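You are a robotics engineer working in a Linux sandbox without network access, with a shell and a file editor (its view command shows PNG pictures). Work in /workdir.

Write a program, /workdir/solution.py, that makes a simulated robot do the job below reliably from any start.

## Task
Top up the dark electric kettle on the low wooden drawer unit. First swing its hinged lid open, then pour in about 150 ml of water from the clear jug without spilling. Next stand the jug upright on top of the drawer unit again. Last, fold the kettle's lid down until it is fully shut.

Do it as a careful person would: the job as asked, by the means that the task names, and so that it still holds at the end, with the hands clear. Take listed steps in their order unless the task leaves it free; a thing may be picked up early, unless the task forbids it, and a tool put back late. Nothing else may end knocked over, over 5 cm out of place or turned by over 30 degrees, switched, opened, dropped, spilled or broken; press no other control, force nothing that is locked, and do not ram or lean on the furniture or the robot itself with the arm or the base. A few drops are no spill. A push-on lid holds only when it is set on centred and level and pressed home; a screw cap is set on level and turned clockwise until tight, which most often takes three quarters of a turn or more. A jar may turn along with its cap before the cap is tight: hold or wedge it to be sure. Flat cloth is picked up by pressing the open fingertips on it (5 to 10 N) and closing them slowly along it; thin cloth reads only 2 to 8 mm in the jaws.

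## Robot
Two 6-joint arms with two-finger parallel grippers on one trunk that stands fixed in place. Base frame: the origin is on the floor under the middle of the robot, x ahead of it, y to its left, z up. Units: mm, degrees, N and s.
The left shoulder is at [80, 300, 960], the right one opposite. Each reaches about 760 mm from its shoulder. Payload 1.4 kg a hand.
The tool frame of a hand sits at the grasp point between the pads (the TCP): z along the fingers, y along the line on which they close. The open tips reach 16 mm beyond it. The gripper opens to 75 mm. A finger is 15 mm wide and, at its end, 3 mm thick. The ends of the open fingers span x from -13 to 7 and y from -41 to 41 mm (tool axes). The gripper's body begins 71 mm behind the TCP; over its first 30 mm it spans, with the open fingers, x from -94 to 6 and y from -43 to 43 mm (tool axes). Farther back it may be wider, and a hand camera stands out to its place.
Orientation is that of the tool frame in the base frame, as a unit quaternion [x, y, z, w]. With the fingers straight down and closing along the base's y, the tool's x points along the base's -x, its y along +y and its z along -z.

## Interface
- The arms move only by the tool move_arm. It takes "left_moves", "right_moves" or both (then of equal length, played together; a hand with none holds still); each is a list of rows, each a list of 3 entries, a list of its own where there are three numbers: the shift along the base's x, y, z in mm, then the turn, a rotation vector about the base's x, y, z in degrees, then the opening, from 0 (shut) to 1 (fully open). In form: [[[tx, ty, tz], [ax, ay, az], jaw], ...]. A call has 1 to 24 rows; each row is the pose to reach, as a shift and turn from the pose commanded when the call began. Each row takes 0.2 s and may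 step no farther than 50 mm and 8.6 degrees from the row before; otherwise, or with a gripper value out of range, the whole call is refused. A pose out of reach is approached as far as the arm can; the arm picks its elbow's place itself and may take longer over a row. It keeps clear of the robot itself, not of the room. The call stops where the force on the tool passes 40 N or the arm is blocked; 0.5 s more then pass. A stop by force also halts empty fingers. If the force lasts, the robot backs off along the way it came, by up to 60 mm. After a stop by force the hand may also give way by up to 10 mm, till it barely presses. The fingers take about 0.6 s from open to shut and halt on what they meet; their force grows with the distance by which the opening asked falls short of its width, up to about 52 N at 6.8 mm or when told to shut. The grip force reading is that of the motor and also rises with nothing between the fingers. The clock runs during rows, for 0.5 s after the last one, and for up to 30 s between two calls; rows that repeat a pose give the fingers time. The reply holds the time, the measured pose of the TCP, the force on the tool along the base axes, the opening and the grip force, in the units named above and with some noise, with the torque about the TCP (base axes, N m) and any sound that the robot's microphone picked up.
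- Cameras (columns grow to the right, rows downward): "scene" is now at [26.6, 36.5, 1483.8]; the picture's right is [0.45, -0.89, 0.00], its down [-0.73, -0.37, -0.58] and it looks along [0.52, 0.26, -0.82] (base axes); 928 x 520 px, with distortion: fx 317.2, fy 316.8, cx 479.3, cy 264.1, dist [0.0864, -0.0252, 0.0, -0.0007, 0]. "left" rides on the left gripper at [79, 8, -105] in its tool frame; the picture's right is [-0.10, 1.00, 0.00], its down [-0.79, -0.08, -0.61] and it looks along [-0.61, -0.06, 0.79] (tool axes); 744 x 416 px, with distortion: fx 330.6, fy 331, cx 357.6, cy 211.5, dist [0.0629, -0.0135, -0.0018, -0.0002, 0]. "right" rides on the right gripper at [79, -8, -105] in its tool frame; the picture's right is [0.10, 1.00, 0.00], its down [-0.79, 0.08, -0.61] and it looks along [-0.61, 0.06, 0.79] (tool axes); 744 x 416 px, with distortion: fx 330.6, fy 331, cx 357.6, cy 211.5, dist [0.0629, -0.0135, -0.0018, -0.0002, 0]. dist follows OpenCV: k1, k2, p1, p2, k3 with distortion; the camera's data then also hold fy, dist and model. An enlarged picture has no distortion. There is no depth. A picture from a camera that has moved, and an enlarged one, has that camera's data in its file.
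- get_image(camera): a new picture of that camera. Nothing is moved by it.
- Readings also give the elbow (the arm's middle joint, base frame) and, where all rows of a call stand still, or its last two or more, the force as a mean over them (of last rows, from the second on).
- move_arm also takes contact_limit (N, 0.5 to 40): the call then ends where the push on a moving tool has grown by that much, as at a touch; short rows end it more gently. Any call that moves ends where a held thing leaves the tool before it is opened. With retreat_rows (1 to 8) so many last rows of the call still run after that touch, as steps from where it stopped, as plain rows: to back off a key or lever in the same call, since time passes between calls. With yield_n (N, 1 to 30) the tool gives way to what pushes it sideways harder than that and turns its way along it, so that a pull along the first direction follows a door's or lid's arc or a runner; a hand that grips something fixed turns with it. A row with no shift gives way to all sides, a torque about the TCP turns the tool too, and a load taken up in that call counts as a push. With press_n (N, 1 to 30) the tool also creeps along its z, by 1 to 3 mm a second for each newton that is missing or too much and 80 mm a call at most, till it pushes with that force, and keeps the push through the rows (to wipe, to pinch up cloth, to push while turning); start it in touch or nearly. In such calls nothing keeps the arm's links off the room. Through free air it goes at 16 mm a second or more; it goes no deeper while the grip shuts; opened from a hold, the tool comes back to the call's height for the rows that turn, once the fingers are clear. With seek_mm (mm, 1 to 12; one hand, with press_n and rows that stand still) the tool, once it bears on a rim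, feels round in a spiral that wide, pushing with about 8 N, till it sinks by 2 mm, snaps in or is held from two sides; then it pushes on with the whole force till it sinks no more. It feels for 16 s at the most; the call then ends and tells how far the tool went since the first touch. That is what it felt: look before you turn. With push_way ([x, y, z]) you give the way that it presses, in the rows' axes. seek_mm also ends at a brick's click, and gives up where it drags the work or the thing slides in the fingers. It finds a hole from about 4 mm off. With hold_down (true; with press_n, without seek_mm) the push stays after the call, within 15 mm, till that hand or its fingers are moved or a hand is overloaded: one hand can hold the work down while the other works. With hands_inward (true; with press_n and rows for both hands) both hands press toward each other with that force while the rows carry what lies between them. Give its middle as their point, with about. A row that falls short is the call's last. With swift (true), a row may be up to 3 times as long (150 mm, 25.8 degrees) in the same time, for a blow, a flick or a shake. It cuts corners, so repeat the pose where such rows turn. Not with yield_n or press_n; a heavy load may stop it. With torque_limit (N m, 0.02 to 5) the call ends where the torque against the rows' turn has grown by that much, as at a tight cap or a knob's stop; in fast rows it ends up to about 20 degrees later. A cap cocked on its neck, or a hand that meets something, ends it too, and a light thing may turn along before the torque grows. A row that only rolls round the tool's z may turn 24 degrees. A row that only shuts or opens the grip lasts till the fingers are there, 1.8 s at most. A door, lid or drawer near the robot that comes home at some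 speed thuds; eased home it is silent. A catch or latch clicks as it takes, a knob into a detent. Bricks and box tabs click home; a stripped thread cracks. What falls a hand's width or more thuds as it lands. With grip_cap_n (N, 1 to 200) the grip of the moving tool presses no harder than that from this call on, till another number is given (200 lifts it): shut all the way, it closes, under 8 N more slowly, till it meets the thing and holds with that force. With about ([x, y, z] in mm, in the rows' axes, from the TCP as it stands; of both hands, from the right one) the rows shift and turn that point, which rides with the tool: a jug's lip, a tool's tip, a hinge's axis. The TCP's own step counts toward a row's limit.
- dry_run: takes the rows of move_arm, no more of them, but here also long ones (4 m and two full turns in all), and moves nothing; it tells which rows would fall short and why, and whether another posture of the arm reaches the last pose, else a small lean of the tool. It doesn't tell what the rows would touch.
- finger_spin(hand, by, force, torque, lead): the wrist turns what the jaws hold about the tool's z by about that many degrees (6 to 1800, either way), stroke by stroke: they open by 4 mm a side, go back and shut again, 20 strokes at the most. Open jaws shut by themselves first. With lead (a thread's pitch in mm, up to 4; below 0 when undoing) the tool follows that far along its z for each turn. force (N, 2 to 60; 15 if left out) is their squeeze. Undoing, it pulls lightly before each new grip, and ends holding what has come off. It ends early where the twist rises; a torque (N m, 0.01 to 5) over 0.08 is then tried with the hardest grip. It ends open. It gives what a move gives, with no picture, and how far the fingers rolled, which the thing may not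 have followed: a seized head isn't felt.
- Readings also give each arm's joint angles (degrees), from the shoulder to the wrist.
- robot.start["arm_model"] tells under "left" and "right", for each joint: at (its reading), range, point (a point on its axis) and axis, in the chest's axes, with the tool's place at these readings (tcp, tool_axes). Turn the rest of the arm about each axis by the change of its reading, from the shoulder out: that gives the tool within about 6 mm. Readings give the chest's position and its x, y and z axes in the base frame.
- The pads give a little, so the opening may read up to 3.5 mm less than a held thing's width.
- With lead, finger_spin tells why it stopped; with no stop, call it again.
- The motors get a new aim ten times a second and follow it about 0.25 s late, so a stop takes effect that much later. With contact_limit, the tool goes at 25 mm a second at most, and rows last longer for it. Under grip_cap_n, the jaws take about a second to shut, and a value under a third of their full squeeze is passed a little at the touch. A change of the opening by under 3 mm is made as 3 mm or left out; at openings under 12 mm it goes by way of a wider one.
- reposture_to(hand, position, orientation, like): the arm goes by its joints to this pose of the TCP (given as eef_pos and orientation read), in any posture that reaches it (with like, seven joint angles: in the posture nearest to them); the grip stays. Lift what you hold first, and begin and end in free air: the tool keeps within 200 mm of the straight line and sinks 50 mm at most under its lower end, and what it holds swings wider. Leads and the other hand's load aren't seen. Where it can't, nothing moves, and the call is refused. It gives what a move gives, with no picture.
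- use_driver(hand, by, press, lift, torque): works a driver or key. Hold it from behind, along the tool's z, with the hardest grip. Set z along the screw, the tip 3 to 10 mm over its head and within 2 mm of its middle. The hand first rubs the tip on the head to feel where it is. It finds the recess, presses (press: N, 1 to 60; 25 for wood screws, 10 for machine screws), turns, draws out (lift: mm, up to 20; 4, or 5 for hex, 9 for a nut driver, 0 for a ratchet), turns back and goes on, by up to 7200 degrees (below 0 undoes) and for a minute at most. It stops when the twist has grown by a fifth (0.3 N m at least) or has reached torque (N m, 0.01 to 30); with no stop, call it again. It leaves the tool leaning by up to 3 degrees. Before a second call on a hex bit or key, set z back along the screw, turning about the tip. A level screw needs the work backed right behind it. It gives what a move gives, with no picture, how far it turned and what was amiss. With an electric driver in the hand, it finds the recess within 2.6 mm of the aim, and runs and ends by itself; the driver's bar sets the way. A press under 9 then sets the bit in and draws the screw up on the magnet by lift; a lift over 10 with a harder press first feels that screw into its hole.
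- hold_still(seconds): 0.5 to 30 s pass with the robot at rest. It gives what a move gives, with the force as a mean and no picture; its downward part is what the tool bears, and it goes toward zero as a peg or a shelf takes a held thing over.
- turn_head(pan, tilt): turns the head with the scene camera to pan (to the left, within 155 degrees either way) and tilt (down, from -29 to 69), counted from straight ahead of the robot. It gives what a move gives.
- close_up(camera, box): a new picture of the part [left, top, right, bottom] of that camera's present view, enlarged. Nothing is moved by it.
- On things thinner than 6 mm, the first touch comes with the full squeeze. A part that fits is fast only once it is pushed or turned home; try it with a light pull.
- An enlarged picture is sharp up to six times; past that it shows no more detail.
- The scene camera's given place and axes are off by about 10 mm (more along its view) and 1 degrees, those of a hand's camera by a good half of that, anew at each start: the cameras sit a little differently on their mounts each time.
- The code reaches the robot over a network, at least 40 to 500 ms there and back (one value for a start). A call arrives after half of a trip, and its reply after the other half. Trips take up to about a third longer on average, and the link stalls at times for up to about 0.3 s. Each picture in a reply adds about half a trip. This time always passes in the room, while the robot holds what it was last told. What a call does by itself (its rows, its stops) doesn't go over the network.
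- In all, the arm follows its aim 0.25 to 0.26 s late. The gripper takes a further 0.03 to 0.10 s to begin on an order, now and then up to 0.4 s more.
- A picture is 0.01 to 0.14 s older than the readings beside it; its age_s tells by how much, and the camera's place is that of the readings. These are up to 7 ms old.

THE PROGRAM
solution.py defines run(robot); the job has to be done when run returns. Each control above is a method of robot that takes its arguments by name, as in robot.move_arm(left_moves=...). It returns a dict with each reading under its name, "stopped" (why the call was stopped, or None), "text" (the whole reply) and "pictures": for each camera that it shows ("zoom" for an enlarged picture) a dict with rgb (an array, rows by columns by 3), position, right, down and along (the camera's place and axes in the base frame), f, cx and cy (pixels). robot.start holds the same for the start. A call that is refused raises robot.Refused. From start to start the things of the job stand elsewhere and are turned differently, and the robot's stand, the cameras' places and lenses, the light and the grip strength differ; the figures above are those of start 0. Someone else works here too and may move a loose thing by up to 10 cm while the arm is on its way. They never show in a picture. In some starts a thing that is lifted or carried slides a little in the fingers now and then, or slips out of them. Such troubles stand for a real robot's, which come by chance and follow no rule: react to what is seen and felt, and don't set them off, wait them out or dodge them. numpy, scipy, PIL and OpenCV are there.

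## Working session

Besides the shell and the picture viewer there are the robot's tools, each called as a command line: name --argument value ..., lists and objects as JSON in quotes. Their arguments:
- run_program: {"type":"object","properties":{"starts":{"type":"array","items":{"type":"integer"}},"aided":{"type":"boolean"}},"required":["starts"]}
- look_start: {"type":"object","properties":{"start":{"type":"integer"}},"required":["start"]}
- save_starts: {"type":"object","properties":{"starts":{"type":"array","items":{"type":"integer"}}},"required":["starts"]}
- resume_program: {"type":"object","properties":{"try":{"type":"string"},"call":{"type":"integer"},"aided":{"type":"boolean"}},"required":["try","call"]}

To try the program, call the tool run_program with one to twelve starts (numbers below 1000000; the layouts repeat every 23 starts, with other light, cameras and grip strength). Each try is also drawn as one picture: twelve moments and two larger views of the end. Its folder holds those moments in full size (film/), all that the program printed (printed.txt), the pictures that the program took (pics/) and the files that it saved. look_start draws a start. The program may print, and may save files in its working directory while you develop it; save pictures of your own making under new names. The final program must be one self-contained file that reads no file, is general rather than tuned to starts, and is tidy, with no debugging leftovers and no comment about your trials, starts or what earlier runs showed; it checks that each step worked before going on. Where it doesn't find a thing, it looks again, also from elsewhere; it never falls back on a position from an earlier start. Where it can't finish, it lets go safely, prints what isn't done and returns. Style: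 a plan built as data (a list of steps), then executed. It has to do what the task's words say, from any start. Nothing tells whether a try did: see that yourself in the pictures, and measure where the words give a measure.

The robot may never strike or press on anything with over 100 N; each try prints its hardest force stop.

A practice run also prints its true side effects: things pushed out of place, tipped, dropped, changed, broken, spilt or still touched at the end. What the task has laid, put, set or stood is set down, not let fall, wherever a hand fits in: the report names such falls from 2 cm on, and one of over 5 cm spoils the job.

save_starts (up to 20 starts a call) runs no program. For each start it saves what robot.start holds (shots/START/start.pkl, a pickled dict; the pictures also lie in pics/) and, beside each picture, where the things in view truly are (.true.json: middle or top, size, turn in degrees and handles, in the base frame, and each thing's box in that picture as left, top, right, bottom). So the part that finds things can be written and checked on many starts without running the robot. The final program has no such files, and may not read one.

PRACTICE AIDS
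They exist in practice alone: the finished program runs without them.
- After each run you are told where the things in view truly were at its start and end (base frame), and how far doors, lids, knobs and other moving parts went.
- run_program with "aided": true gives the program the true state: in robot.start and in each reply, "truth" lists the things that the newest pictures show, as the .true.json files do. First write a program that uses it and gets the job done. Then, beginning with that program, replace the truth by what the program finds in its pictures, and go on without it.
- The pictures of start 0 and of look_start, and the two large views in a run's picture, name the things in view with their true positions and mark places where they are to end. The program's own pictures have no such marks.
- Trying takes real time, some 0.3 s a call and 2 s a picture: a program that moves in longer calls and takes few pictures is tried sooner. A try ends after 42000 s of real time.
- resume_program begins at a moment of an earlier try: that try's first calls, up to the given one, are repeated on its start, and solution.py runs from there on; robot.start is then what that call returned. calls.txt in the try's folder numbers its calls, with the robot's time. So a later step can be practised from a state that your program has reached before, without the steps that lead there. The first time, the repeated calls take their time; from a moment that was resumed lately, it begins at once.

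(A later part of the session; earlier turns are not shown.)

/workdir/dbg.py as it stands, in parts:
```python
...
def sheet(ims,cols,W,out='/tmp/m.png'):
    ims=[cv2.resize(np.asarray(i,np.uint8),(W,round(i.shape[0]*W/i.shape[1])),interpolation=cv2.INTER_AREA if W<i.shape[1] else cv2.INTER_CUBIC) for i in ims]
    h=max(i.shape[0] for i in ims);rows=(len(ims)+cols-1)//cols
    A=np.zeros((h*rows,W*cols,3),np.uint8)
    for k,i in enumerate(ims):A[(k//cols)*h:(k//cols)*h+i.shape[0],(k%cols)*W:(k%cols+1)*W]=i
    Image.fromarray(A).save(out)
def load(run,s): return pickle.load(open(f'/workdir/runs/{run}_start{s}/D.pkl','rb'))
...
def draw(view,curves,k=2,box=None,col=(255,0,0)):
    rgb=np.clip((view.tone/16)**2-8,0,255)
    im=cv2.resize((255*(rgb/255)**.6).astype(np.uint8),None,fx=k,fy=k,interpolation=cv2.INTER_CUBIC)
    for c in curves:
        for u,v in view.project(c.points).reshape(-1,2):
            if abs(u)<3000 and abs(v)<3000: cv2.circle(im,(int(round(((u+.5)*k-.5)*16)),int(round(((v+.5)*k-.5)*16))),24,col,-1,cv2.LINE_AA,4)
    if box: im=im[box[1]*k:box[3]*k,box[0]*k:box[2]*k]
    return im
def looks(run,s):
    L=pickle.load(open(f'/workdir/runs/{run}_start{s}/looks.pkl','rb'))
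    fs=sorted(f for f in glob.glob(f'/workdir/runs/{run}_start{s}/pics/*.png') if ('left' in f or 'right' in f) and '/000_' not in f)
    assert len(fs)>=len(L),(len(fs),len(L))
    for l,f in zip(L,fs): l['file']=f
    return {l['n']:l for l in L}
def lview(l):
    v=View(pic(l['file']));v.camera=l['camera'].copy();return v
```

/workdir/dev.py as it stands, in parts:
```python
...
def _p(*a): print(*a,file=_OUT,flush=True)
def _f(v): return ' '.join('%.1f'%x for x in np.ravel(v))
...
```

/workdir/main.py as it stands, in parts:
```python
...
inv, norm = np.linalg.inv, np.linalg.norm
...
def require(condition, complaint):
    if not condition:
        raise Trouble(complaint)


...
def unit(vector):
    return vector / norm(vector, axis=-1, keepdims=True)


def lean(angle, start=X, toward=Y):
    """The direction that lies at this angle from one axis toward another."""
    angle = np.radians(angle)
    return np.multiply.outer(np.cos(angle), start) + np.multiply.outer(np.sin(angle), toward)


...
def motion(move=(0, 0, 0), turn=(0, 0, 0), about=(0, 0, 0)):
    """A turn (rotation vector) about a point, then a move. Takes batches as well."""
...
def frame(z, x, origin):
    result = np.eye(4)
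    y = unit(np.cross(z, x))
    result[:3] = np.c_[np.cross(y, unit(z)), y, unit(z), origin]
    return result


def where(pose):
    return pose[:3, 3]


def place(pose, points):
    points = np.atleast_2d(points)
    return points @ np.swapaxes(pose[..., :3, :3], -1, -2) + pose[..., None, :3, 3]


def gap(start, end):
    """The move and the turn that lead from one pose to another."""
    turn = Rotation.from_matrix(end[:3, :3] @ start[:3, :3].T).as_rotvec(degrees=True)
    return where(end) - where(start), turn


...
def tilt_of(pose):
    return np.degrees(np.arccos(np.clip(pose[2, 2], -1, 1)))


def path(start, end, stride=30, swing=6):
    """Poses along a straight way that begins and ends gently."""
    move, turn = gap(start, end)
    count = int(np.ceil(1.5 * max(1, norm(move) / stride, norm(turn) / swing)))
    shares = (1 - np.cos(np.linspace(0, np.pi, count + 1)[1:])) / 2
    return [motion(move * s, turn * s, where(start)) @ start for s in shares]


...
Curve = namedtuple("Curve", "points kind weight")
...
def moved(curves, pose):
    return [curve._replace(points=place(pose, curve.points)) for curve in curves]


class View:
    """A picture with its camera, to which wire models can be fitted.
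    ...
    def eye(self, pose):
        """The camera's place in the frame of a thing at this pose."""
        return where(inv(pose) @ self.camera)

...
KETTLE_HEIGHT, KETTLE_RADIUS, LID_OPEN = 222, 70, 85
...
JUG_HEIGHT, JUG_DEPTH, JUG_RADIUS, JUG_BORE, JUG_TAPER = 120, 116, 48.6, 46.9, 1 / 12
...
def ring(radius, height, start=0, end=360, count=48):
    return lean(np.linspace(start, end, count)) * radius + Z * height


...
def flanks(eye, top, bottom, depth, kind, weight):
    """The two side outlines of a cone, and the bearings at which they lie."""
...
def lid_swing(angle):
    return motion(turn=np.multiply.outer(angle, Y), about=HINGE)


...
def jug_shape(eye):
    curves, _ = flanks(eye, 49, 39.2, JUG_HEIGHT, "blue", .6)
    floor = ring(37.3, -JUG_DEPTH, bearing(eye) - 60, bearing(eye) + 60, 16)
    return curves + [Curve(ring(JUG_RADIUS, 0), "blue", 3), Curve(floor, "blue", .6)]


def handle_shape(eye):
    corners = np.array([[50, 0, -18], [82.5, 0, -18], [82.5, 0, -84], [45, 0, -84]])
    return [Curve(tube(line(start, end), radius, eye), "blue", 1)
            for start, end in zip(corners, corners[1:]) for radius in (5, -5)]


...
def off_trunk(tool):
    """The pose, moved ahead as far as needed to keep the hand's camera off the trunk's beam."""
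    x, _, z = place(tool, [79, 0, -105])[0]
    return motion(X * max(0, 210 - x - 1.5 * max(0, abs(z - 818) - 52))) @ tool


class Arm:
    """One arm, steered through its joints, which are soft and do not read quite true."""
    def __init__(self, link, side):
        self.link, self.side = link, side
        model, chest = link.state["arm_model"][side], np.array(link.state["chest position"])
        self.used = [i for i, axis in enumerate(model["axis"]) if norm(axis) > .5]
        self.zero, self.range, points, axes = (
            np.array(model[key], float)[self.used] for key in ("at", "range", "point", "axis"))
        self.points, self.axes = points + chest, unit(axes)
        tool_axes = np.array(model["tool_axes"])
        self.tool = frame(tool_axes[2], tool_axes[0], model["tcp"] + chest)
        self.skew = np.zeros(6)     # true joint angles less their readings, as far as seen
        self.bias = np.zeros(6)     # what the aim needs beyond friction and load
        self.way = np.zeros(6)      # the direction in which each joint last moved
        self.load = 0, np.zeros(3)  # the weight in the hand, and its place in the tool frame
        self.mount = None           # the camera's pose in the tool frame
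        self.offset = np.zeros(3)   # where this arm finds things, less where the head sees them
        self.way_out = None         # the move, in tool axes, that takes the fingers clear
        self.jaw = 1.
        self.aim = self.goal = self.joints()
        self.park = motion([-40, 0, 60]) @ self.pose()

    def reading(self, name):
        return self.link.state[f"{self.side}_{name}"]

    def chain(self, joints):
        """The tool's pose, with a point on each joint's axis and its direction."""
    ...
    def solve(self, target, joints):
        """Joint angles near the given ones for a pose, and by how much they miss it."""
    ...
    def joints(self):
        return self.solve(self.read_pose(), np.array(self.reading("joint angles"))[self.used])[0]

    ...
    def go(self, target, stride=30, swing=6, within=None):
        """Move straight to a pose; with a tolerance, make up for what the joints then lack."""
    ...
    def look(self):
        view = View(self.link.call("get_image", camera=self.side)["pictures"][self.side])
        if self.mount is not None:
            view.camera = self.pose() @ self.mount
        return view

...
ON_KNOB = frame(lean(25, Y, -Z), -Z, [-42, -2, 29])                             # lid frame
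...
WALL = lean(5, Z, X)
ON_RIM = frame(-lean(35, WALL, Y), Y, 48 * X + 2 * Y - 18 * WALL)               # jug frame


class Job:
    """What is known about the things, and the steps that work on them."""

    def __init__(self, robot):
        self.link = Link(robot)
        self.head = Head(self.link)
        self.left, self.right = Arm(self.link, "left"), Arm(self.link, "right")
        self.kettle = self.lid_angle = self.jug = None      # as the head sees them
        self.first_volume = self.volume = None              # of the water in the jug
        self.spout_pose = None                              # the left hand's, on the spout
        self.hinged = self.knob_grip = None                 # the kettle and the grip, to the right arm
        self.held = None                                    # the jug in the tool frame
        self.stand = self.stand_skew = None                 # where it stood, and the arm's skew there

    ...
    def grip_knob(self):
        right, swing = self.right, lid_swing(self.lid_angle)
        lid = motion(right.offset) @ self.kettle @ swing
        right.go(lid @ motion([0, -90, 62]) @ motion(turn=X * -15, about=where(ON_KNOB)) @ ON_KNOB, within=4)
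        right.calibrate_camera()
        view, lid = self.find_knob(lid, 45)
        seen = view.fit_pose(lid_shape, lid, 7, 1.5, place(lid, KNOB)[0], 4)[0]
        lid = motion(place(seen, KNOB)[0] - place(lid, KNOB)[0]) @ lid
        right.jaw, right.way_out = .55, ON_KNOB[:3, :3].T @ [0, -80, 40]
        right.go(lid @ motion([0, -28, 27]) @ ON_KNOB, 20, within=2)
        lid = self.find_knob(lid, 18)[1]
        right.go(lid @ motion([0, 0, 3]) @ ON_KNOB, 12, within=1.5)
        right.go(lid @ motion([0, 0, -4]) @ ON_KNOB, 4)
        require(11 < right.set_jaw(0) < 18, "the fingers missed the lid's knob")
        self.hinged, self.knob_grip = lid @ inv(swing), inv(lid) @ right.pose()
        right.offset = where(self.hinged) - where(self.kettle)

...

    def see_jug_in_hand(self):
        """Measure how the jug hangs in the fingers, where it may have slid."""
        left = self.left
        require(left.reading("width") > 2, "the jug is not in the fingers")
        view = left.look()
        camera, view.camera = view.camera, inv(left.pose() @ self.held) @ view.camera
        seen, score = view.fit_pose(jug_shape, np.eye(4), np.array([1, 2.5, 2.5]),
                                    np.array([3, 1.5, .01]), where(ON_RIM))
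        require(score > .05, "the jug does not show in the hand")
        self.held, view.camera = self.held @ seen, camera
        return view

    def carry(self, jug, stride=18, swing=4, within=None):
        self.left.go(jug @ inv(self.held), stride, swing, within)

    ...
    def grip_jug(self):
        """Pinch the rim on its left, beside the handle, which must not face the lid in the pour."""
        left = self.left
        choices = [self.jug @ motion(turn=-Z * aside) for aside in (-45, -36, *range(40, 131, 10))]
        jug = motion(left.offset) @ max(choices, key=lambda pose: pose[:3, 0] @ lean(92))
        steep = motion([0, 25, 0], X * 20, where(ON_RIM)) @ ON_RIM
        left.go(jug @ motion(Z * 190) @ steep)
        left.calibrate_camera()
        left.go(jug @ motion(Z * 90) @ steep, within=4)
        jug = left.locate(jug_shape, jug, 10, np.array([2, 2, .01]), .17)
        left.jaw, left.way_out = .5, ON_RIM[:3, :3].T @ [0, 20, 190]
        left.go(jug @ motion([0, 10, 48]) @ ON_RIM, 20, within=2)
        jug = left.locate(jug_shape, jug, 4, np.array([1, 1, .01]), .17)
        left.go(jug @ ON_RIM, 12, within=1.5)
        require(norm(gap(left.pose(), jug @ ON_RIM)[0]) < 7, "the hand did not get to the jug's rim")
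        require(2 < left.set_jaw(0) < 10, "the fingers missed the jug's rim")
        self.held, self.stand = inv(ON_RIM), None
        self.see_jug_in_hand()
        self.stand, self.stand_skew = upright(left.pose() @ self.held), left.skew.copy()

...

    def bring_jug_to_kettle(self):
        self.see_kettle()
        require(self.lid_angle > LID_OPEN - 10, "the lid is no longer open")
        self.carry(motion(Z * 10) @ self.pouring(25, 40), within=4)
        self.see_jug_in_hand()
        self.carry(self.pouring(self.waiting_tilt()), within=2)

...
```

```bash
cd /workdir && cat > k1.py <<'E'
from dbg import *
class L0:
    def __init__(s,st): s.state=st
st=pickle.load(open(sorted(glob.glob('shots/*/start.pkl'))[0],'rb'))
def arms():
    k=L0(dict(st));return Arm(k,'left'),Arm(k,'right')
def walk(arm,poses,q=None):
    q=arm.joints() if q is None else q;out=[]
    for P in poses:
        worst=0
        for p in path(arm.chain(q)[0],P):
            q,m=arm.solve(off_trunk(p),q);worst=max(worst,m)
        out.append((q.copy(),worst))
    return out
def KP(x,y,yaw=-40): return motion([x,y,822],Z*yaw)
if __name__=='__main__':
    l,r=arms();print(r.range.T)
    for K in (KP(533,-17),KP(603,-17),KP(568,19)):
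        for ang in (0,84):
            lid=K@lid_swing(ang)
            for nm,P in (('old',lid@motion([0,-100,62])@ON_KNOB),('new',lid@motion([0,-90,62])@motion(turn=X*-15,about=where(ON_KNOB))@ON_KNOB),('grip',lid@ON_KNOB)):
                q,m=walk(r,[P])[-1];print(where(K)[:2],ang,nm,q,'%.1f'%m)
E
python k1.py
```

```text
[[-148.  -88.    2.  -88.    2. -118.]
 [ 173.  118.  175.   88.  178.  118.]]
[533. -17.] 0 old [ 24.2   8.9 135.3 -26.8  66.8 -11.5] 0.0
[533. -17.] 0 new [ 27.2  12.7 117.9   1.7  72.7 -15.1] 0.0
[533. -17.] 0 grip [ 30.3  34.8 115.4 -33.8  72.2  -8.6] 0.0
[533. -17.] 84 old [ -6.2  53.9  82.7 -30.7   9.2  68.7] 0.0
[533. -17.] 84 new [-4.2 82.9 11.9 77.5  4.   2.8] 35.9
[533. -17.] 84 grip [  6.5  59.3  76.8 -39.2  21.7  78.2] 0.0
[603. -17.] 0 old [ 19.9  20.9 118.8 -21.4  63.  -13.7] 0.0
[603. -17.] 0 new [ 22.9  25.4 100.2   7.7  69.5 -18.2] 0.0
[603. -17.] 0 grip [ 26.   44.7  96.2 -23.9  68.4 -10.6] 0.0
[603. -17.] 84 old [ -5.5  71.8  47.  -14.    9.9  69.9] 0.0
[603. -17.] 84 new [-3.9 83.  19.  31.5  4.  41.6] 69.1
[603. -17.] 84 grip [  5.7  81.1  31.9 -15.9  21.   77.9] 0.0
[568.  19.] 0 old [ 27.1  17.7 123.9 -24.7  69.4 -10.1] 0.0
[568.  19.] 0 new [ 29.5  22.2 105.3   4.4  74.4 -13.5] 0.0
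[568.  19.] 0 grip [ 32.   42.5 100.8 -27.2  73.7  -7.8] 0.0
[568.  19.] 84 old [ -2.1  61.2  69.6 -29.7  13.2  73.7] 0.0
[568.  19.] 84 new [-0.6 88.8  4.  48.8  4.  33.6] 33.4
[568.  19.] 84 grip [  9.6  68.9  57.1 -30.   24.9  79.1] 0.0
```

```bash
cd /workdir && cat > k2.py <<'E'
from k1 import *
def pouring(K,tilt,back=0,az=0,at=(-18,-5)):
    height = 12 + min((KETTLE_RADIUS + 5) * np.tan(np.radians(85 - tilt)), JUG_HEIGHT * lean(tilt)[0])
    lip = frame(lean(tilt, Z, -Y), lean(tilt, Y, Z), [at[0], back+at[1], height])
    return K @ motion(turn=Z*az)@ lip @ motion(X * JUG_RADIUS)
if __name__=='__main__':
  l,r=arms();print(l.range.T)
  for K,J in ((KP(603,-17),(459,77)),(KP(533,-17),(382,80))):
   for az in (0,15,30):
    for slide in (-12,0,12):
        held=inv(ON_RIM)@motion(turn=X*slide,about=where(ON_RIM))
        st=motion([*J,720+240],Z*92)
        Ps=[st]+[motion(Z*10)@pouring(K,25,40,az)]+[pouring(K,t,0,az) for t in (40,60,78)]
        o=walk(l,[P@inv(held) for P in Ps])
        print(where(K)[0],az,slide,' '.join('%s %.0f'%(np.round(q[2:5]).astype(int),m) for q,m in o))
E
python k2.py
```

```text
[[-148.  -88.    2.  -88.    2. -118.]
 [ 173.  118.  175.   88.  178.  118.]]
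603.0 0 -12 [85 49 96] 0 [ 10  70 101] 68 [ 10  65 118] 37 [ 19  49 138] 10 [ 42  16 154] 0
603.0 0 0 [101  31 102] 0 [27 51 95] 26 [ 31  45 111] 0 [ 58  16 129] 0 [ 70 -13 143] 0
603.0 0 12 [115  13 108] 0 [36 39 88] 0 [ 64  16 103] 0 [ 78  -6 119] 0 [ 85 -29 131] 0
603.0 15 -12 [85 49 96] 0 [  6  78 108] 59 [  6  75 125] 51 [  9  69 146] 45 [  8  57 164] 39
603.0 15 0 [101  31 102] 0 [ 19  61 105] 16 [ 21  56 123] 6 [ 29  43 142] 0 [ 41  19 157] 0
603.0 15 12 [115  13 108] 0 [ 55  31 101] 0 [ 62  22 118] 0 [ 68   7 135] 0 [ 70 -14 147] 0
603.0 30 -12 [85 49 96] 0 [ 12  81 114] 50 [ 12  81 130] 65 [ 12  82 149] 79 [ 12  79 165] 88
603.0 30 0 [101  31 102] 0 [  9  73 115] 9 [  9  72 132] 24 [ 10  70 150] 37 [ 10  61 166] 44
603.0 30 12 [115  13 108] 0 [ 61  33 115] 0 [ 51  36 131] 0 [ 43  34 148] 0 [ 36  24 161] 0
533.0 0 -12 [105  45  98] 0 [  9  77 103] 22 [  4  86 120] 449 [  4  86 142] 389 [  4  86 160] 349
533.0 0 0 [117  31 105] 0 [48 47 97] 0 [ 69  29 114] 0 [ 82   8 133] 0 [ 89 -18 148] 0
533.0 0 12 [129  15 113] 0 [73 23 90] 0 [ 88   7 107] 0 [ 98 -13 123] 0 [103 -36 136] 0
533.0 15 -12 [105  45  98] 0 [ 25  74 110] 11 [ 10  81 127] 9 [  9  80 147] 11 [  6  81 165] 20
533.0 15 0 [117  31 105] 0 [ 58  46 107] 0 [ 62  40 125] 0 [ 64  32 145] 0 [ 66  17 161] 0
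533.0 15 12 [129  15 113] 0 [ 82  21 104] 0 [ 85  14 121] 0 [ 88   1 139] 0 [ 89 -19 152] 0
533.0 30 -12 [105  45  98] 0 [ 19  83 116] 28 [ 21  80 131] 32 [ 19  80 148] 64 [ 20  80 162] 113
533.0 30 0 [117  31 105] 0 [ 61  51 117] 0 [ 45  61 133] 0 [ 23  76 151] 6 [ 12  84 166] 26
533.0 30 12 [129  15 113] 0 [ 85  26 117] 0 [ 76  29 134] 0 [ 69  30 151] 0 [ 61  26 165] 0
```

```bash
cd /workdir && cat > v5.py <<'E'
from dbg import *
run=sys.argv[1]
for s in sys.argv[2:]:
    L=looks(run,s);out=[]
    for n,l in L.items():
        if l['held'] is None: continue
        d=ON_RIM@l['held'];mv=place(d,where(ON_RIM))[0]-where(ON_RIM);tn=gap(np.eye(4),d)[1]
        out.append('%d %s w%.1f mv%s tn%s est%.1f true%d'%(n,l['step'][:5],l['width'],mv,tn[:2],tilt_of(l['tool']@l['held']),l['T']['water jug']['tilt']))
    print(s,*out[:14],sep='\n   ')
E
python v5.py 025 1 3 7
```

```text
1
   71 grip_ w5.5 mv[ 0.  0. -0.] tn[-0.  0.] est0.6 true2
   73 lift_ w5.5 mv[-1.9 -1.3 -1.8] tn[-0.3  2.3] est1.2 true1
   75 lift_ w5.5 mv[-1.9 -4.6 -2. ] tn[-0.8  2.3] est1.3 true1
   80 clear w5.5 mv[-1.8 -2.7 -1. ] tn[-1.7  0.9] est1.4 true2
   82 clear w5.5 mv[-0.1 -3.4 -1.9] tn[-0.1  2.3] est1.6 true2
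   106 grip_ w5.3 mv[ 0.  0. -0.] tn[-0.  0.] est0.5 true3
   108 lift_ w5.3 mv[-1.9 -0.6 -1.1] tn[0.7 3.5] est1.7 true2
   110 lift_ w5.3 mv[-2.  -0.7 -1.1] tn[0.8 3.4] est1.4 true1
   115 clear w5.3 mv[-0.9 -2.4 -1.4] tn[0.7 2.7] est1.7 true2
   117 clear w5.3 mv[ 0.2 -1.3 -1.2] tn[0.5 3.4] est1.0 true1
   142 grip_ w5.7 mv[ 0.  0. -0.] tn[-0.  0.] est0.8 true2
   144 lift_ w5.5 mv[-2.2 -1.7  0. ] tn[-1.5  1.5] est0.8 true3
   146 lift_ w5.3 mv[-2.6 -3.6 -0.8] tn[-4.2  2.6] est1.2 true1
   151 clear w5.3 mv[-3.5 -4.5 -1.7] tn[-4.3  3.2] est1.2 true1
3
   69 grip_ w6.5 mv[ 0.  0. -0.] tn[-0.  0.] est0.1 true1
   71 lift_ w6.5 mv[-1.1 -2.5  1.7] tn[-0.6  1.3] est1.5 true1
   73 lift_ w6.5 mv[-2.1 -3.5  1.5] tn[-0.5  1.5] est1.5 true1
   79 bring w6.1 mv[-1.8 -4.   1.4] tn[-0.4  1.2] est25.2 true25
   82 pour w6.1 mv[-1.5 -5.7  1.5] tn[-1.3  1.4] est40.3 true40
   86 pour w6.1 mv[-1.3 -6.2  1.3] tn[-0.6  2.2] est64.6 true65
   89 pour w6.1 mv[-1.3 -6.2  1.3] tn[-0.6  2.2] est40.0 true40
   93 pour w6.1 mv[-1.8 -7.3  0.7] tn[-0.6  2.9] est67.9 true69
   96 pour w6.1 mv[-1.8 -7.3  0.7] tn[-0.6  2.9] est40.2 true41
   99 stand w6.1 mv[-2.4 -7.8  0.6] tn[-0.4  3. ] est0.6 true1
   101 stand w6.1 mv[-3.7 -6.6  0.2] tn[-0.3  2.6] est0.2 true1
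7
   58 grip_ w5.0 mv[ 0.  0. -0.] tn[-0.  0.] est0.5 true1
   60 lift_ w5.0 mv[-1.  -0.6 -1.6] tn[1.  2.5] est1.4 true2
   62 lift_ w5.0 mv[-2.3 -1.9 -2. ] tn[0.8 2.5] est1.4 true2
   70 bring w5.0 mv[-3.  -4.6 -1.1] tn[0.2 1.2] est24.8 true25
   73 pour w5.0 mv[-2.6 -6.9 -2.9] tn[0.1 2.5] est40.0 true41
   77 pour w5.0 mv[-3.2 -7.3 -3. ] tn[-0.2  2.7] est64.7 true66
   80 pour w5.0 mv[-3.2 -7.3 -3. ] tn[-0.2  2.7] est40.4 true42
   84 pour w4.6 mv[-1.8 -3.  -2.3] tn[0.7 2.8] est67.3 true69
   87 pour w4.6 mv[-1.8 -3.  -2.3] tn[0.7 2.8] est40.1 true42
   89 stand w4.6 mv[-2.2 -4.2 -2.6] tn[0.3 2.7] est0.4 true2
   91 stand w4.6 mv[-3.7 -3.9 -3.2] tn[0.2 3. ] est0.9 true3
```

```bash
cd /workdir && cat > v6.py <<'E'
from dbg import *
def shape(eye):
    c=jug_shape(eye)
    return c+[x._replace(kind='edge',weight=x.weight*w) for x,w in zip(c[:3],(1.5,1.5,.8))]
SP=np.array([1.5,1.2,3,4,2])
def fit(l,shape=shape,SP=SP):
    v=lview(l);v.camera=ON_RIM@inv(l['tool'])@v.camera
    cur=shape(v.eye(np.eye(4)))
    def pose(p): return motion(p[...,:3],p[...,3:]@np.eye(3)[:2],where(ON_RIM))
    p,sc=v.fit(lambda p:moved(cur,pose(p)),SP,8,2)
    return v,pose(p),p,sc
if __name__=='__main__':
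  ims=[]
  for a in sys.argv[1:]:
    run,s=a.split(':');L=looks(run,s);print(a)
    for n,l in list(L.items()):
        if l['held'] is None: continue
        if n>120: continue
        v,P,p,sc=fit(l)
        print('  %3d %s w%.1f sc%.2f'%(n,l['step'][:5],l['width'],sc),p,'est%.1f true%d'%(tilt_of(l['tool']@inv(ON_RIM)@P),l['T']['water jug']['tilt']))
        ims.append(draw(v,moved(jug_shape(v.eye(P)),P),1,(0,0,450,340)))
  sheet(ims[:24],6,330)
E
python v6.py 025:3 025:7 024:0 025:4
```

```text
025:3
   69 grip_ w6.5 sc0.26 [ 0.4 -0.7  2.5 -0.4  1.4] est1.3 true1
   71 lift_ w6.5 sc0.26 [ 0.6 -0.2  2.7 -0.5  1.2] est1.3 true1
   73 lift_ w6.5 sc0.22 [2.1 1.1 2.8 0.  0.8] est0.6 true1
   79 bring w6.1 sc0.21 [-0.3  2.   2.8 -0.8  1.3] est25.1 true25
   82 pour w6.1 sc0.25 [ 2.3 -0.2  2.8 -0.5  1.6] est40.1 true40
   86 pour w6.1 sc0.22 [ 0.6 -0.8  2.8 -0.8  1.9] est64.9 true65
   89 pour w6.1 sc0.27 [ 2.3  1.   3.1 -0.6  1.8] est40.4 true40
   93 pour w6.1 sc0.22 [ 0.6 -0.4  2.9 -0.8  1.9] est69.0 true69
   96 pour w6.1 sc0.25 [ 2.3  0.4  3.  -0.7  1.9] est41.3 true41
   99 stand w6.1 sc0.22 [ 2.5  1.4  3.3 -0.9  1.4] est1.6 true1
  101 stand w6.1 sc0.27 [ 2.3  1.3  3.4 -1.   1.3] est1.5 true1
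025:7
   58 grip_ w5.0 sc0.28 [-0.7 -0.2 -1.   1.   2.5] est2.4 true1
   60 lift_ w5.0 sc0.30 [-0.5  0.  -0.8  1.   2.2] est1.2 true2
   62 lift_ w5.0 sc0.22 [-2.  -1.1 -0.7  0.7  1.9] est1.3 true2
   70 bring w5.0 sc0.26 [1.8 3.2 0.  1.1 2. ] est24.0 true25
   73 pour w5.0 sc0.27 [ 2.   0.8 -0.4  0.8  2. ] est40.6 true41
   77 pour w5.0 sc0.24 [ 0.   1.5 -0.   0.2  1.7] est65.7 true66
   80 pour w5.0 sc0.28 [ 1.9  0.4 -0.2  0.5  1.9] est41.2 true42
   84 pour w4.6 sc0.24 [-0.1  1.4 -0.1  0.   1.6] est68.4 true69
   87 pour w4.6 sc0.28 [ 1.9  0.4 -0.3  0.4  1.8] est41.1 true42
   89 stand w4.6 sc0.23 [-0.2  0.8 -0.5  0.5  1.8] est0.8 true2
   91 stand w4.6 sc0.28 [-0.4  0.3 -0.8  0.6  1.9] est1.3 true3
024:0
   61 grip_ w5.2 sc0.29 [-0.8 -0.1 -0.5 -0.5  0.7] est1.1 true1
   63 lift_ w5.2 sc0.31 [ 0.9  1.4 -0.4 -0.3  0.8] est0.5 true0
   65 lift_ w4.3 sc0.24 [ 0.7  0.1 -2.1 -3.9  2. ] est5.0 true5
   72 pour w4.3 sc0.24 [ 0.8 -0.7 -2.  -4.3  2.1] est24.4 true24
   76 pour w4.3 sc0.30 [ 0.9 -2.  -2.  -4.5  1.9] est45.2 true45
   78 pour w4.3 sc0.25 [-0.7 -0.2 -1.9 -4.5  2. ] est55.7 true55
   80 pour w4.3 sc0.27 [-0.6 -0.1 -2.2 -4.8  2.2] est66.1 true66
   82 pour w4.1 sc0.27 [-0.2 -1.9 -2.4 -4.3  2.6] est75.8 true76
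   84 pour w4.1 sc0.26 [-0.4  0.  -2.2 -4.8  2.4] est76.0 true76
   86 pour w4.1 sc0.27 [-0.3  0.1 -2.3 -4.8  2.4] est76.0 true76
   88 pour w4.1 sc0.28 [-0.2 -0.5 -2.3 -4.2  2.7] est75.6 true76
   90 pour w4.1 sc0.28 [ 0.8  1.4 -1.6 -4.3  1.9] est48.9 true48
   92 stand w4.1 sc0.25 [ 0.3 -0.3 -2.5 -4.   2.5] est1.1 true1
   94 stand w4.1 sc0.31 [ 0.6  0.3 -1.9 -4.   1.8] est1.0 true1
025:4
   60 grip_ w5.2 sc0.26 [-1.  -1.  -0.2  0.3  1.5] est1.6 true2
   62 lift_ w5.2 sc0.26 [-1.2  0.9 -0.4  0.8  1.6] est1.6 true2
   64 lift_ w5.2 sc0.20 [-0.8  0.9 -0.3  0.7  1.6] est1.5 true2
   71 bring w5.2 sc0.19 [-1.  -0.3  0.3 -0.4  1.2] est25.2 true25
   77 pour w5.2 sc0.28 [-0.2 -0.8 -0.   0.   1.4] est40.4 true40
   81 pour w4.8 sc0.23 [0.6 0.3 0.2 0.1 1.5] est66.0 true66
   84 pour w4.8 sc0.30 [2.1 2.5 0.8 0.2 1.1] est40.3 true40
   88 pour w4.8 sc0.25 [0.6 0.3 0.1 0.2 1.7] est71.3 true72
   91 pour w4.8 sc0.27 [ 2.1 -0.3  0.4 -0.3  1.2] est40.7 true41
   93 stand w4.8 sc0.20 [-0.9  0.8 -0.3  0.4  1.7] est0.6 true1
   95 stand w4.8 sc0.27 [-1.1  1.  -0.2  0.4  1.6] est0.8 true0
```

View /tmp/m.png

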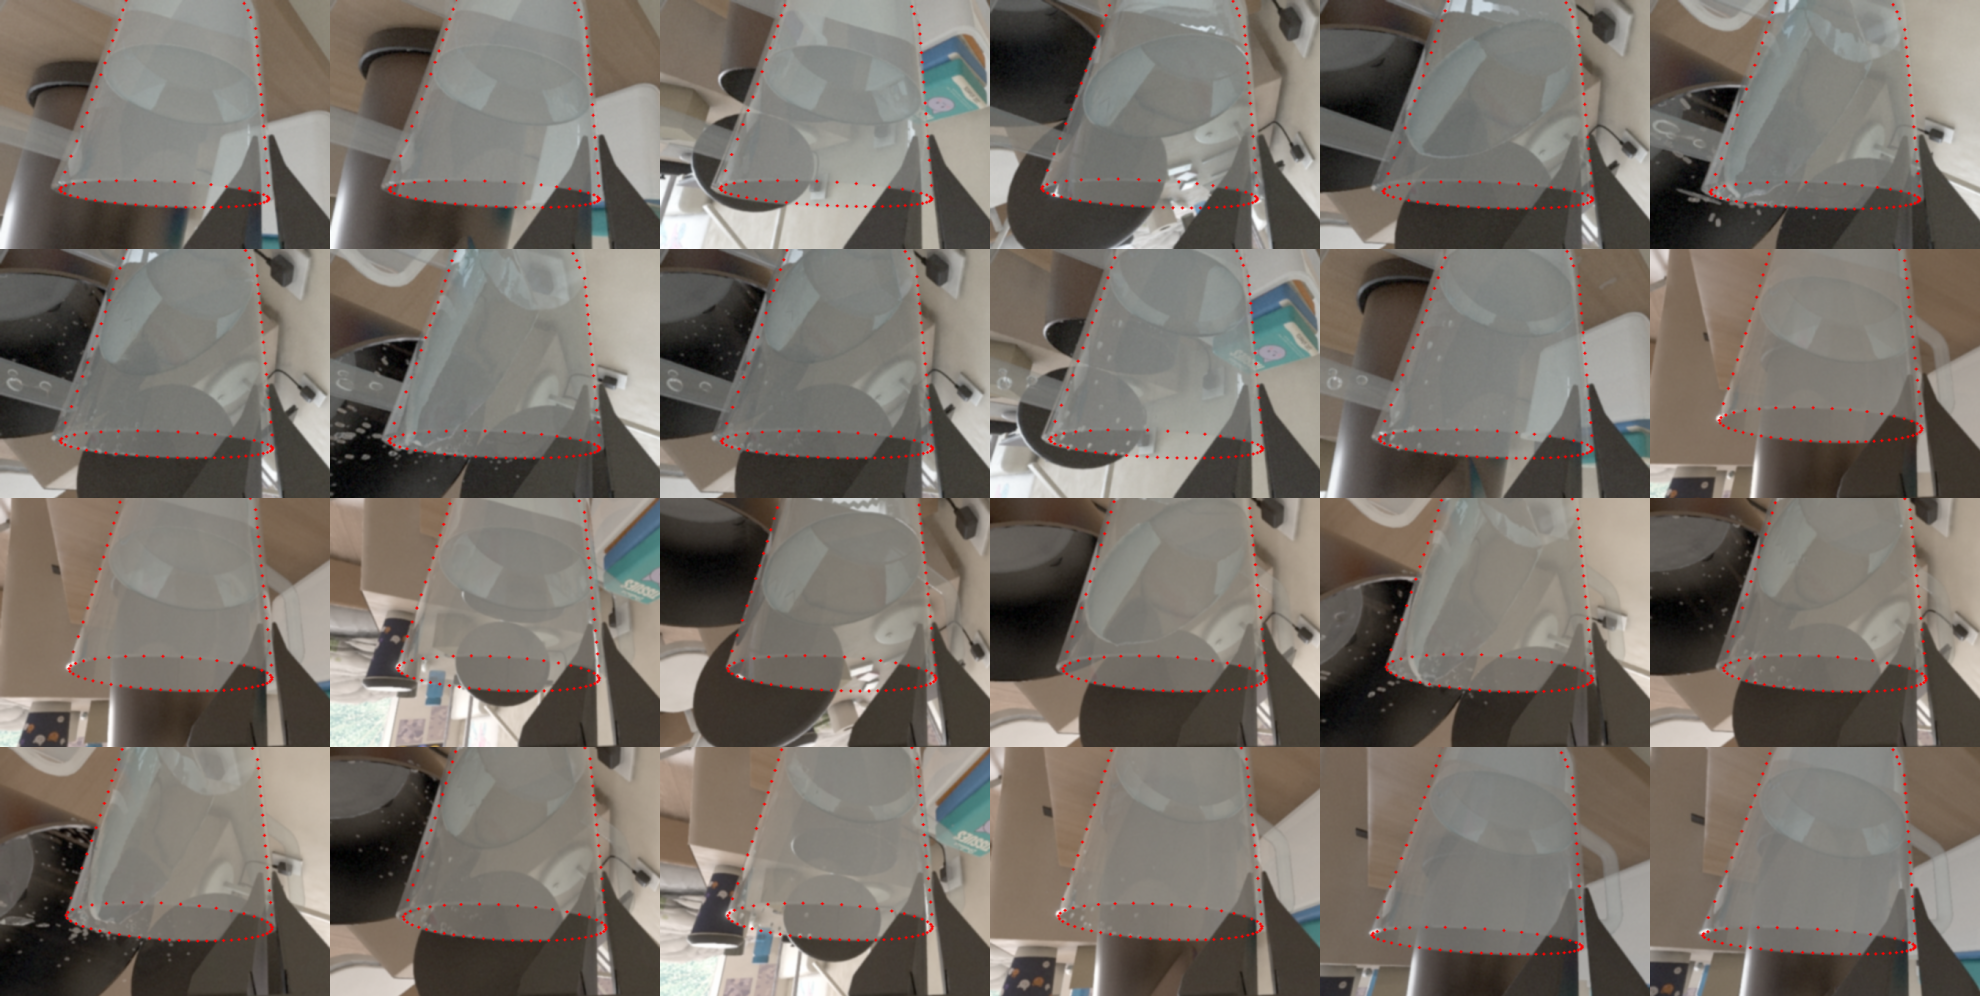

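```bash
cd /workdir && cat > k3.py <<'E'
from k2 import *
l,r=arms()
K,J=KP(610,-17),(459,77)
for az,roll in ((0,0),(-10,0),(-20,0),(0,15),(0,-15),(-10,-15),(-10,15)):
    for slide in (-14,-7,0,7,14):
        held=inv(ON_RIM)@motion(turn=X*slide,about=where(ON_RIM))@motion(turn=Z*roll)
        st=motion([*J,720+240],Z*92)@motion(turn=Z*roll)
        Ps=[st]+[pouring(K,t,0,az) for t in (30,40,60,78)]
        o=walk(l,[P@inv(held) for P in Ps])
        print(az,roll,slide,' '.join('%s %.0f'%(np.round(q[2:5]).astype(int),m) for q,m in o[1:]))
E
python k3.py
```

```text
0 0 -14 [  6  73 109] 66 [  6  68 119] 49 [ 19  50 139] 22 [ 25  27 155] 0
0 0 -7 [ 19  61 105] 42 [ 19  56 115] 25 [ 31  37 134] 0 [ 54   2 149] 0
0 0 0 [ 24  53 102] 18 [ 16  52 111] 0 [ 55  17 129] 0 [ 68 -12 143] 0
0 0 7 [32 43 98] 0 [ 51  27 107] 0 [ 69   3 123] 0 [ 78 -22 135] 0
0 0 14 [54 25 93] 0 [ 65  13 101] 0 [ 79  -8 117] 0 [ 85 -31 128] 0
-10 0 -14 [  4  71 103] 65 [  4  65 113] 42 [ 17  44 132] 2 [ 55   0 146] 0
-10 0 -7 [27 53 99] 39 [  9  58 108] 21 [  4  86 128] 495 [  4  86 142] 465
-10 0 0 [25 50 94] 22 [ 23  46 103] 0 [ 63   8 120] 0 [ 78 -22 132] 0
-10 0 7 [16 50 89] 1 [49 26 97] 0 [ 74  -3 113] 0 [ 85 -30 124] 0
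-10 0 14 [46 29 84] 0 [62 14 91] 0 [ 81 -12 105] 0 [ 91 -36 116] 0
-20 0 -14 [28 53 98] 57 [ 24  52 107] 39 [ 41  26 123] 0 [ 69 -13 136] 0
-20 0 -7 [28 49 93] 40 [ 23  48 101] 20 [ 58  12 117] 0 [ 78 -22 128] 0
-20 0 0 [23 51 87] 30 [14 49 95] 1 [  4  86 112] 544 [  4  86 123] 521
-20 0 7 [20 48 81] 13 [44 28 88] 0 [ 76  -6 102] 0 [ 90 -34 112] 0
-20 0 14 [30 38 75] 0 [57 17 81] 0 [ 82 -13  94] 0 [ 95 -39 103] 0
0 15 -14 [  4  76 104] 83 [  4  72 114] 66 [  9  60 135] 41 [ 11  43 152] 20
0 15 -7 [ 28  56 100] 52 [ 26  55 110] 42 [ 25  47 129] 18 [ 25  31 146] 0
0 15 0 [ 6 67 95] 43 [  6  62 104] 26 [  4  55 124] 30 [  4  86 142] 444
0 15 7 [ 4 63 89] 22 [ 5 58 99] 6 [  4  86 119] 520 [  4  86 134] 462
0 15 14 [20 50 84] 3 [42 35 93] 0 [ 63  13 110] 0 [ 73  -6 125] 0
0 -15 -14 [ 19  65 114] 49 [ 19  59 124] 32 [ 17  46 143] 2 [ 51   0 158] 0
0 -15 -7 [ 10  63 112] 24 [ 21  51 122] 6 [ 53  18 140] 0 [ 67 -21 153] 0
0 -15 0 [ 27  48 110] 0 [ 49  29 119] 0 [ 69  -1 136] 0 [ 77 -35 146] 0
0 -15 7 [ 55  26 108] 0 [ 66  12 116] 0 [ 80 -16 131] 0 [ 85 -46 139] 0
0 -15 14 [ 69  10 105] 0 [ 78  -2 112] 0 [ 88 -28 125] 0 [ 91 -54 131] 0
-10 -15 -14 [  7  67 108] 49 [  7  60 117] 25 [  4  86 137] 473 [  4  86 151] 453
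-10 -15 -7 [  4  63 105] 23 [  6  55 114] 0 [  4  86 133] 508 [  4  86 145] 481
-10 -15 0 [ 22  47 102] 0 [ 52  24 110] 0 [ 76  -9 125] 0 [ 85 -42 134] 0
-10 -15 7 [52 25 98] 0 [ 67   9 106] 0 [ 84 -21 119] 0 [ 92 -50 127] 0
-10 -15 14 [66 10 94] 0 [ 77  -4 101] 0 [ 91 -32 112] 0 [ 97 -57 119] 0
-10 15 -14 [ 11  70 100] 82 [ 11  65 109] 60 [ 11  52 129] 23 [  4  86 146] 438
-10 15 -7 [ 5 70 94] 66 [  5  65 104] 43 [ 19  44 122] 3 [ 54   7 138] 0
-10 15 0 [ 4 67 88] 48 [ 4 61 97] 25 [  4  86 117] 507 [  4  86 132] 472
-10 15 7 [21 54 82] 32 [11 54 91] 10 [  4  86 110] 533 [  4  86 125] 494
-10 15 14 [10 56 76] 17 [ 4 86 84] 549 [  4  86 102] 533 [  4  86 116] 514
```

```bash
cd /workdir && python - <<'E'
s=open('main.py').read()
def rep(a,b):
    global s
    assert s.count(a)==1,(s.count(a),a)
    s=s.replace(a,b)
rep('''        right.go(lid @ motion([0, -90, 62]) @ motion(turn=X * -15, about=where(ON_KNOB)) @ ON_KNOB, within=4)''',
'''        dip = np.interp(self.lid_angle, (0, LID_OPEN), (14, -2))
        right.go(lid @ motion([0, -95, 54], -X * dip, where(ON_KNOB)) @ ON_KNOB, within=4)''')
rep('''        self.points, self.axes = points + chest, unit(axes)
''','''        self.points, self.axes = points + chest, unit(axes)
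        self.range[2, 0] += 12      # the elbow stays bent
''')
a=s.index("    def see_jug_in_hand");b=s.index("    def carry(")
s=s[:a]+'''    def see_jug_in_hand(self):
        """Measure how the jug hangs in the fingers, where it may have slid. Returns the view."""
        left = self.left
        require(left.reading("width") > 2, "the jug is not in the fingers")
        view, gripped = left.look(), left.pose() @ inv(ON_RIM)
        curves = held_jug_shape(view.eye(left.pose() @ self.held))
        start = self.slide * [0, 0, 1, 1, 0, 0]
        best, score = view.fit(lambda p: moved(curves, gripped @ slid(start + p)), SLIDE_SPREAD)
        require(score > .12, "the jug does not show in the hand")
        self.slide = start + best
        self.held = inv(ON_RIM) @ slid(self.slide)
        return view

'''+s[b:]
rep('''ON_RIM = frame(-lean(35, WALL, Y), Y, 48 * X + 2 * Y - 18 * WALL)               # jug frame
''','''ON_RIM = frame(-lean(35, WALL, Y), Y, 48 * X + 2 * Y - 18 * WALL)               # jug frame
SLIDE_SPREAD = np.array([1.5, 1.2, 3, 4, 2, .01])


def slid(slide):
    """How the jug is displaced by a move and a turn about the spot where it is pinched."""
    return motion(slide[..., :3], slide[..., 3:], where(ON_RIM))
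''')
rep('''def handle_shape(eye):''','''def held_jug_shape(eye):
    """The jug from close by, where its outline also shows as a plain edge."""
    outline, _ = flanks(eye, 50, 40.2, JUG_HEIGHT, "edge", .9)
    return jug_shape(eye) + outline + [Curve(ring(JUG_RADIUS + .5, 0), "edge", 2.4)]


def handle_shape(eye):''')
rep('''        self.held, self.stand = inv(ON_RIM), None
''','''        self.held, self.slide, self.stand = inv(ON_RIM), np.zeros(6), None
''')
rep('''        self.held = None                                    # the jug in the tool frame
''','''        self.held = self.slide = None                       # the jug in the tool frame, and its slide
''')
a=s.index("    def pouring(");b=s.index("    def bring_jug_to_kettle")
s=s[:a]+'''    def pouring(self, tilt):
        """The jug at this tilt beside the kettle, clear of its rim; from 52 degrees on, lip over mouth."""
        height = 12 + min((KETTLE_RADIUS + 5) * np.tan(np.radians(85 - tilt)), JUG_HEIGHT * lean(tilt)[0])
        spot = np.array([-18, -5, height]) - X * 2.5 * max(0, 52 - tilt) + (Y * 2 + Z) * max(0, 40 - tilt)
        lip = motion(turn=Z * np.clip(self.slide[3], -12, 0)) @ frame(lean(tilt, Z, -Y), lean(tilt, Y, Z), spot)
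        return motion(self.left.offset) @ self.kettle @ lip @ motion(X * JUG_RADIUS)

'''+s[b:]
rep('''self.carry(motion(Z * 10) @ self.pouring(25, 40), within=4)''','''self.carry(self.pouring(25), within=4)''')
open('main.py','w').write(s)
d=open('dev.py').read()
d+='''
_sj=Job.see_jug_in_hand
_vf=View.fit
_SC=[0]
def _vf2(self,*a,**k):
    r=_vf(self,*a,**k);_SC[0]=r[1];return r
View.fit=_vf2
def _sj2(self):
    try: return _sj(self)
    finally: _p('   fit held_jug_shape sc %.2f slide %s'%(_SC[0],_f(self.slide[:5])))
Job.see_jug_in_hand=_sj2
'''
open('dev.py','w').write(d)
E
cat > k3.py <<'E'
from k1 import *
l,r=arms()
j=Job.__new__(Job);j.left=l
for K,J in ((KP(612,-17),(459,77)),(KP(575,25),(459,107)),(KP(525,-17),(350,77))):
    j.kettle=K
    for slide in (-14,-10,-7,0,7,14):
        j.slide=np.r_[0,0,0,slide,1.5,0];held=inv(ON_RIM)@slid(j.slide)
        st=motion([*J,720+240],Z*92)
        o=walk(l,[P@inv(held) for P in [st]+[j.pouring(t) for t in (25,40,52,60,80)]])
        print(slide,' '.join('%s %.0f'%(np.round(q[2:5]).astype(int),m) for q,m in o))
    for ang in (0,40,84):
        lid=K@lid_swing(ang);dip=np.interp(ang,(0,85),(14,-2))
        o=walk(r,[lid@motion([0,-95,54],-X*dip,where(ON_KNOB))@ON_KNOB,lid@motion([0,-28,27])@ON_KNOB,lid@ON_KNOB])
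        print('  R',ang,' '.join('%s %.0f'%(np.round(q[2:5]).astype(int),m) for q,m in o))
E
python k3.py
```

```text
-14 [82 52 97] 0 [16 86 96] 283 [ 16  82 112] 220 [ 16  60 124] 162 [ 26  37 131] 0 [ 61 -11 146] 0
-10 [87 47 98] 0 [16 86 95] 248 [ 16  62 111] 107 [ 16  51 122] 54 [ 41  26 129] 0 [ 65 -15 144] 0
-7 [ 91  42 100] 0 [16 86 95] 207 [ 28  50 111] 0 [ 28  40 123] 0 [ 46  23 130] 0 [ 66 -16 144] 0
0 [100  32 103] 0 [45 48 95] 0 [ 52  33 112] 0 [ 47  26 123] 0 [ 55  15 130] 0 [ 68 -18 144] 0
7 [108  22 107] 0 [62 33 91] 0 [ 67  19 107] 0 [ 63  11 118] 0 [ 69   1 124] 0 [ 78 -28 137] 0
14 [116  11 111] 0 [74 20 86] 0 [ 78   7 102] 0 [ 74  -1 112] 0 [ 79 -10 117] 0 [ 86 -35 129] 0
  R 0 [101   5  69] 0 [101 -21  67] 0 [ 93 -22  68] 0
  R 40 [70 24 33] 0 [72  0 39] 0 [69 -3 42] 0
  R 84 [ 48 -19  13] 0 [16 -3 17] 41 [16 -5 21] 42
-14 [85 51 95] 0 [16 81 95] 90 [ 52  43 111] 0 [ 57  30 123] 0 [ 68  16 130] 0 [ 86 -24 145] 0
-10 [91 45 97] 0 [37 60 93] 0 [ 61  36 110] 0 [ 64  23 121] 0 [ 73  11 128] 0 [ 89 -27 143] 0
-7 [95 41 98] 0 [50 52 93] 0 [ 66  32 110] 0 [ 68  20 121] 0 [ 76   8 128] 0 [ 89 -28 143] 0
0 [104  31 101] 0 [70 37 93] 0 [ 77  22 110] 0 [ 76  13 122] 0 [ 81   3 129] 0 [ 91 -30 144] 0
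7 [112  20 104] 0 [81 26 88] 0 [ 88  11 105] 0 [ 86   1 116] 0 [ 91  -9 123] 0 [ 98 -38 136] 0
14 [120   9 107] 0 [90 15 83] 0 [ 96   0 100] 0 [ 94 -10 110] 0 [ 98 -19 116] 0 [104 -45 128] 0
  R 0 [106   1  74] 0 [105 -25  73] 0 [ 98 -26  74] 0
  R 40 [85 11 37] 0 [83 -9 44] 0 [ 80 -11  47] 0
  R 84 [ 71 -34  17] 0 [ 54 -27  22] 0 [ 52 -28  25] 0
-14 [108  48  99] 0 [47 60 98] 0 [ 62  41 115] 0 [ 63  31 128] 0 [ 71  20 135] 0 [ 87 -19 152] 0
-10 [112  44 102] 0 [58 52 97] 0 [ 70  35 114] 0 [ 69  25 126] 0 [ 77  14 134] 0 [ 90 -23 150] 0
-7 [115  41 104] 0 [66 46 97] 0 [ 74  31 114] 0 [ 73  22 127] 0 [ 79  12 134] 0 [ 91 -24 150] 0
0 [121  33 109] 0 [82 34 98] 0 [ 84  22 116] 0 [ 80  15 128] 0 [ 84   6 135] 0 [ 92 -26 151] 0
7 [127  25 114] 0 [92 23 94] 0 [ 94  10 111] 0 [ 91   2 123] 0 [ 94  -7 129] 0 [100 -36 144] 0
14 [134  16 119] 0 [100  12  89] 0 [103  -1 106] 0 [ 99 -10 117] 0 [102 -18 123] 0 [107 -44 136] 0
  R 0 [123  -3  73] 0 [123 -32  71] 0 [117 -35  73] 0
  R 40 [101  10  34] 0 [103 -15  41] 0 [101 -19  44] 0
  R 84 [ 90 -39  12] 0 [ 80 -39  18] 0 [ 80 -41  22] 0
```

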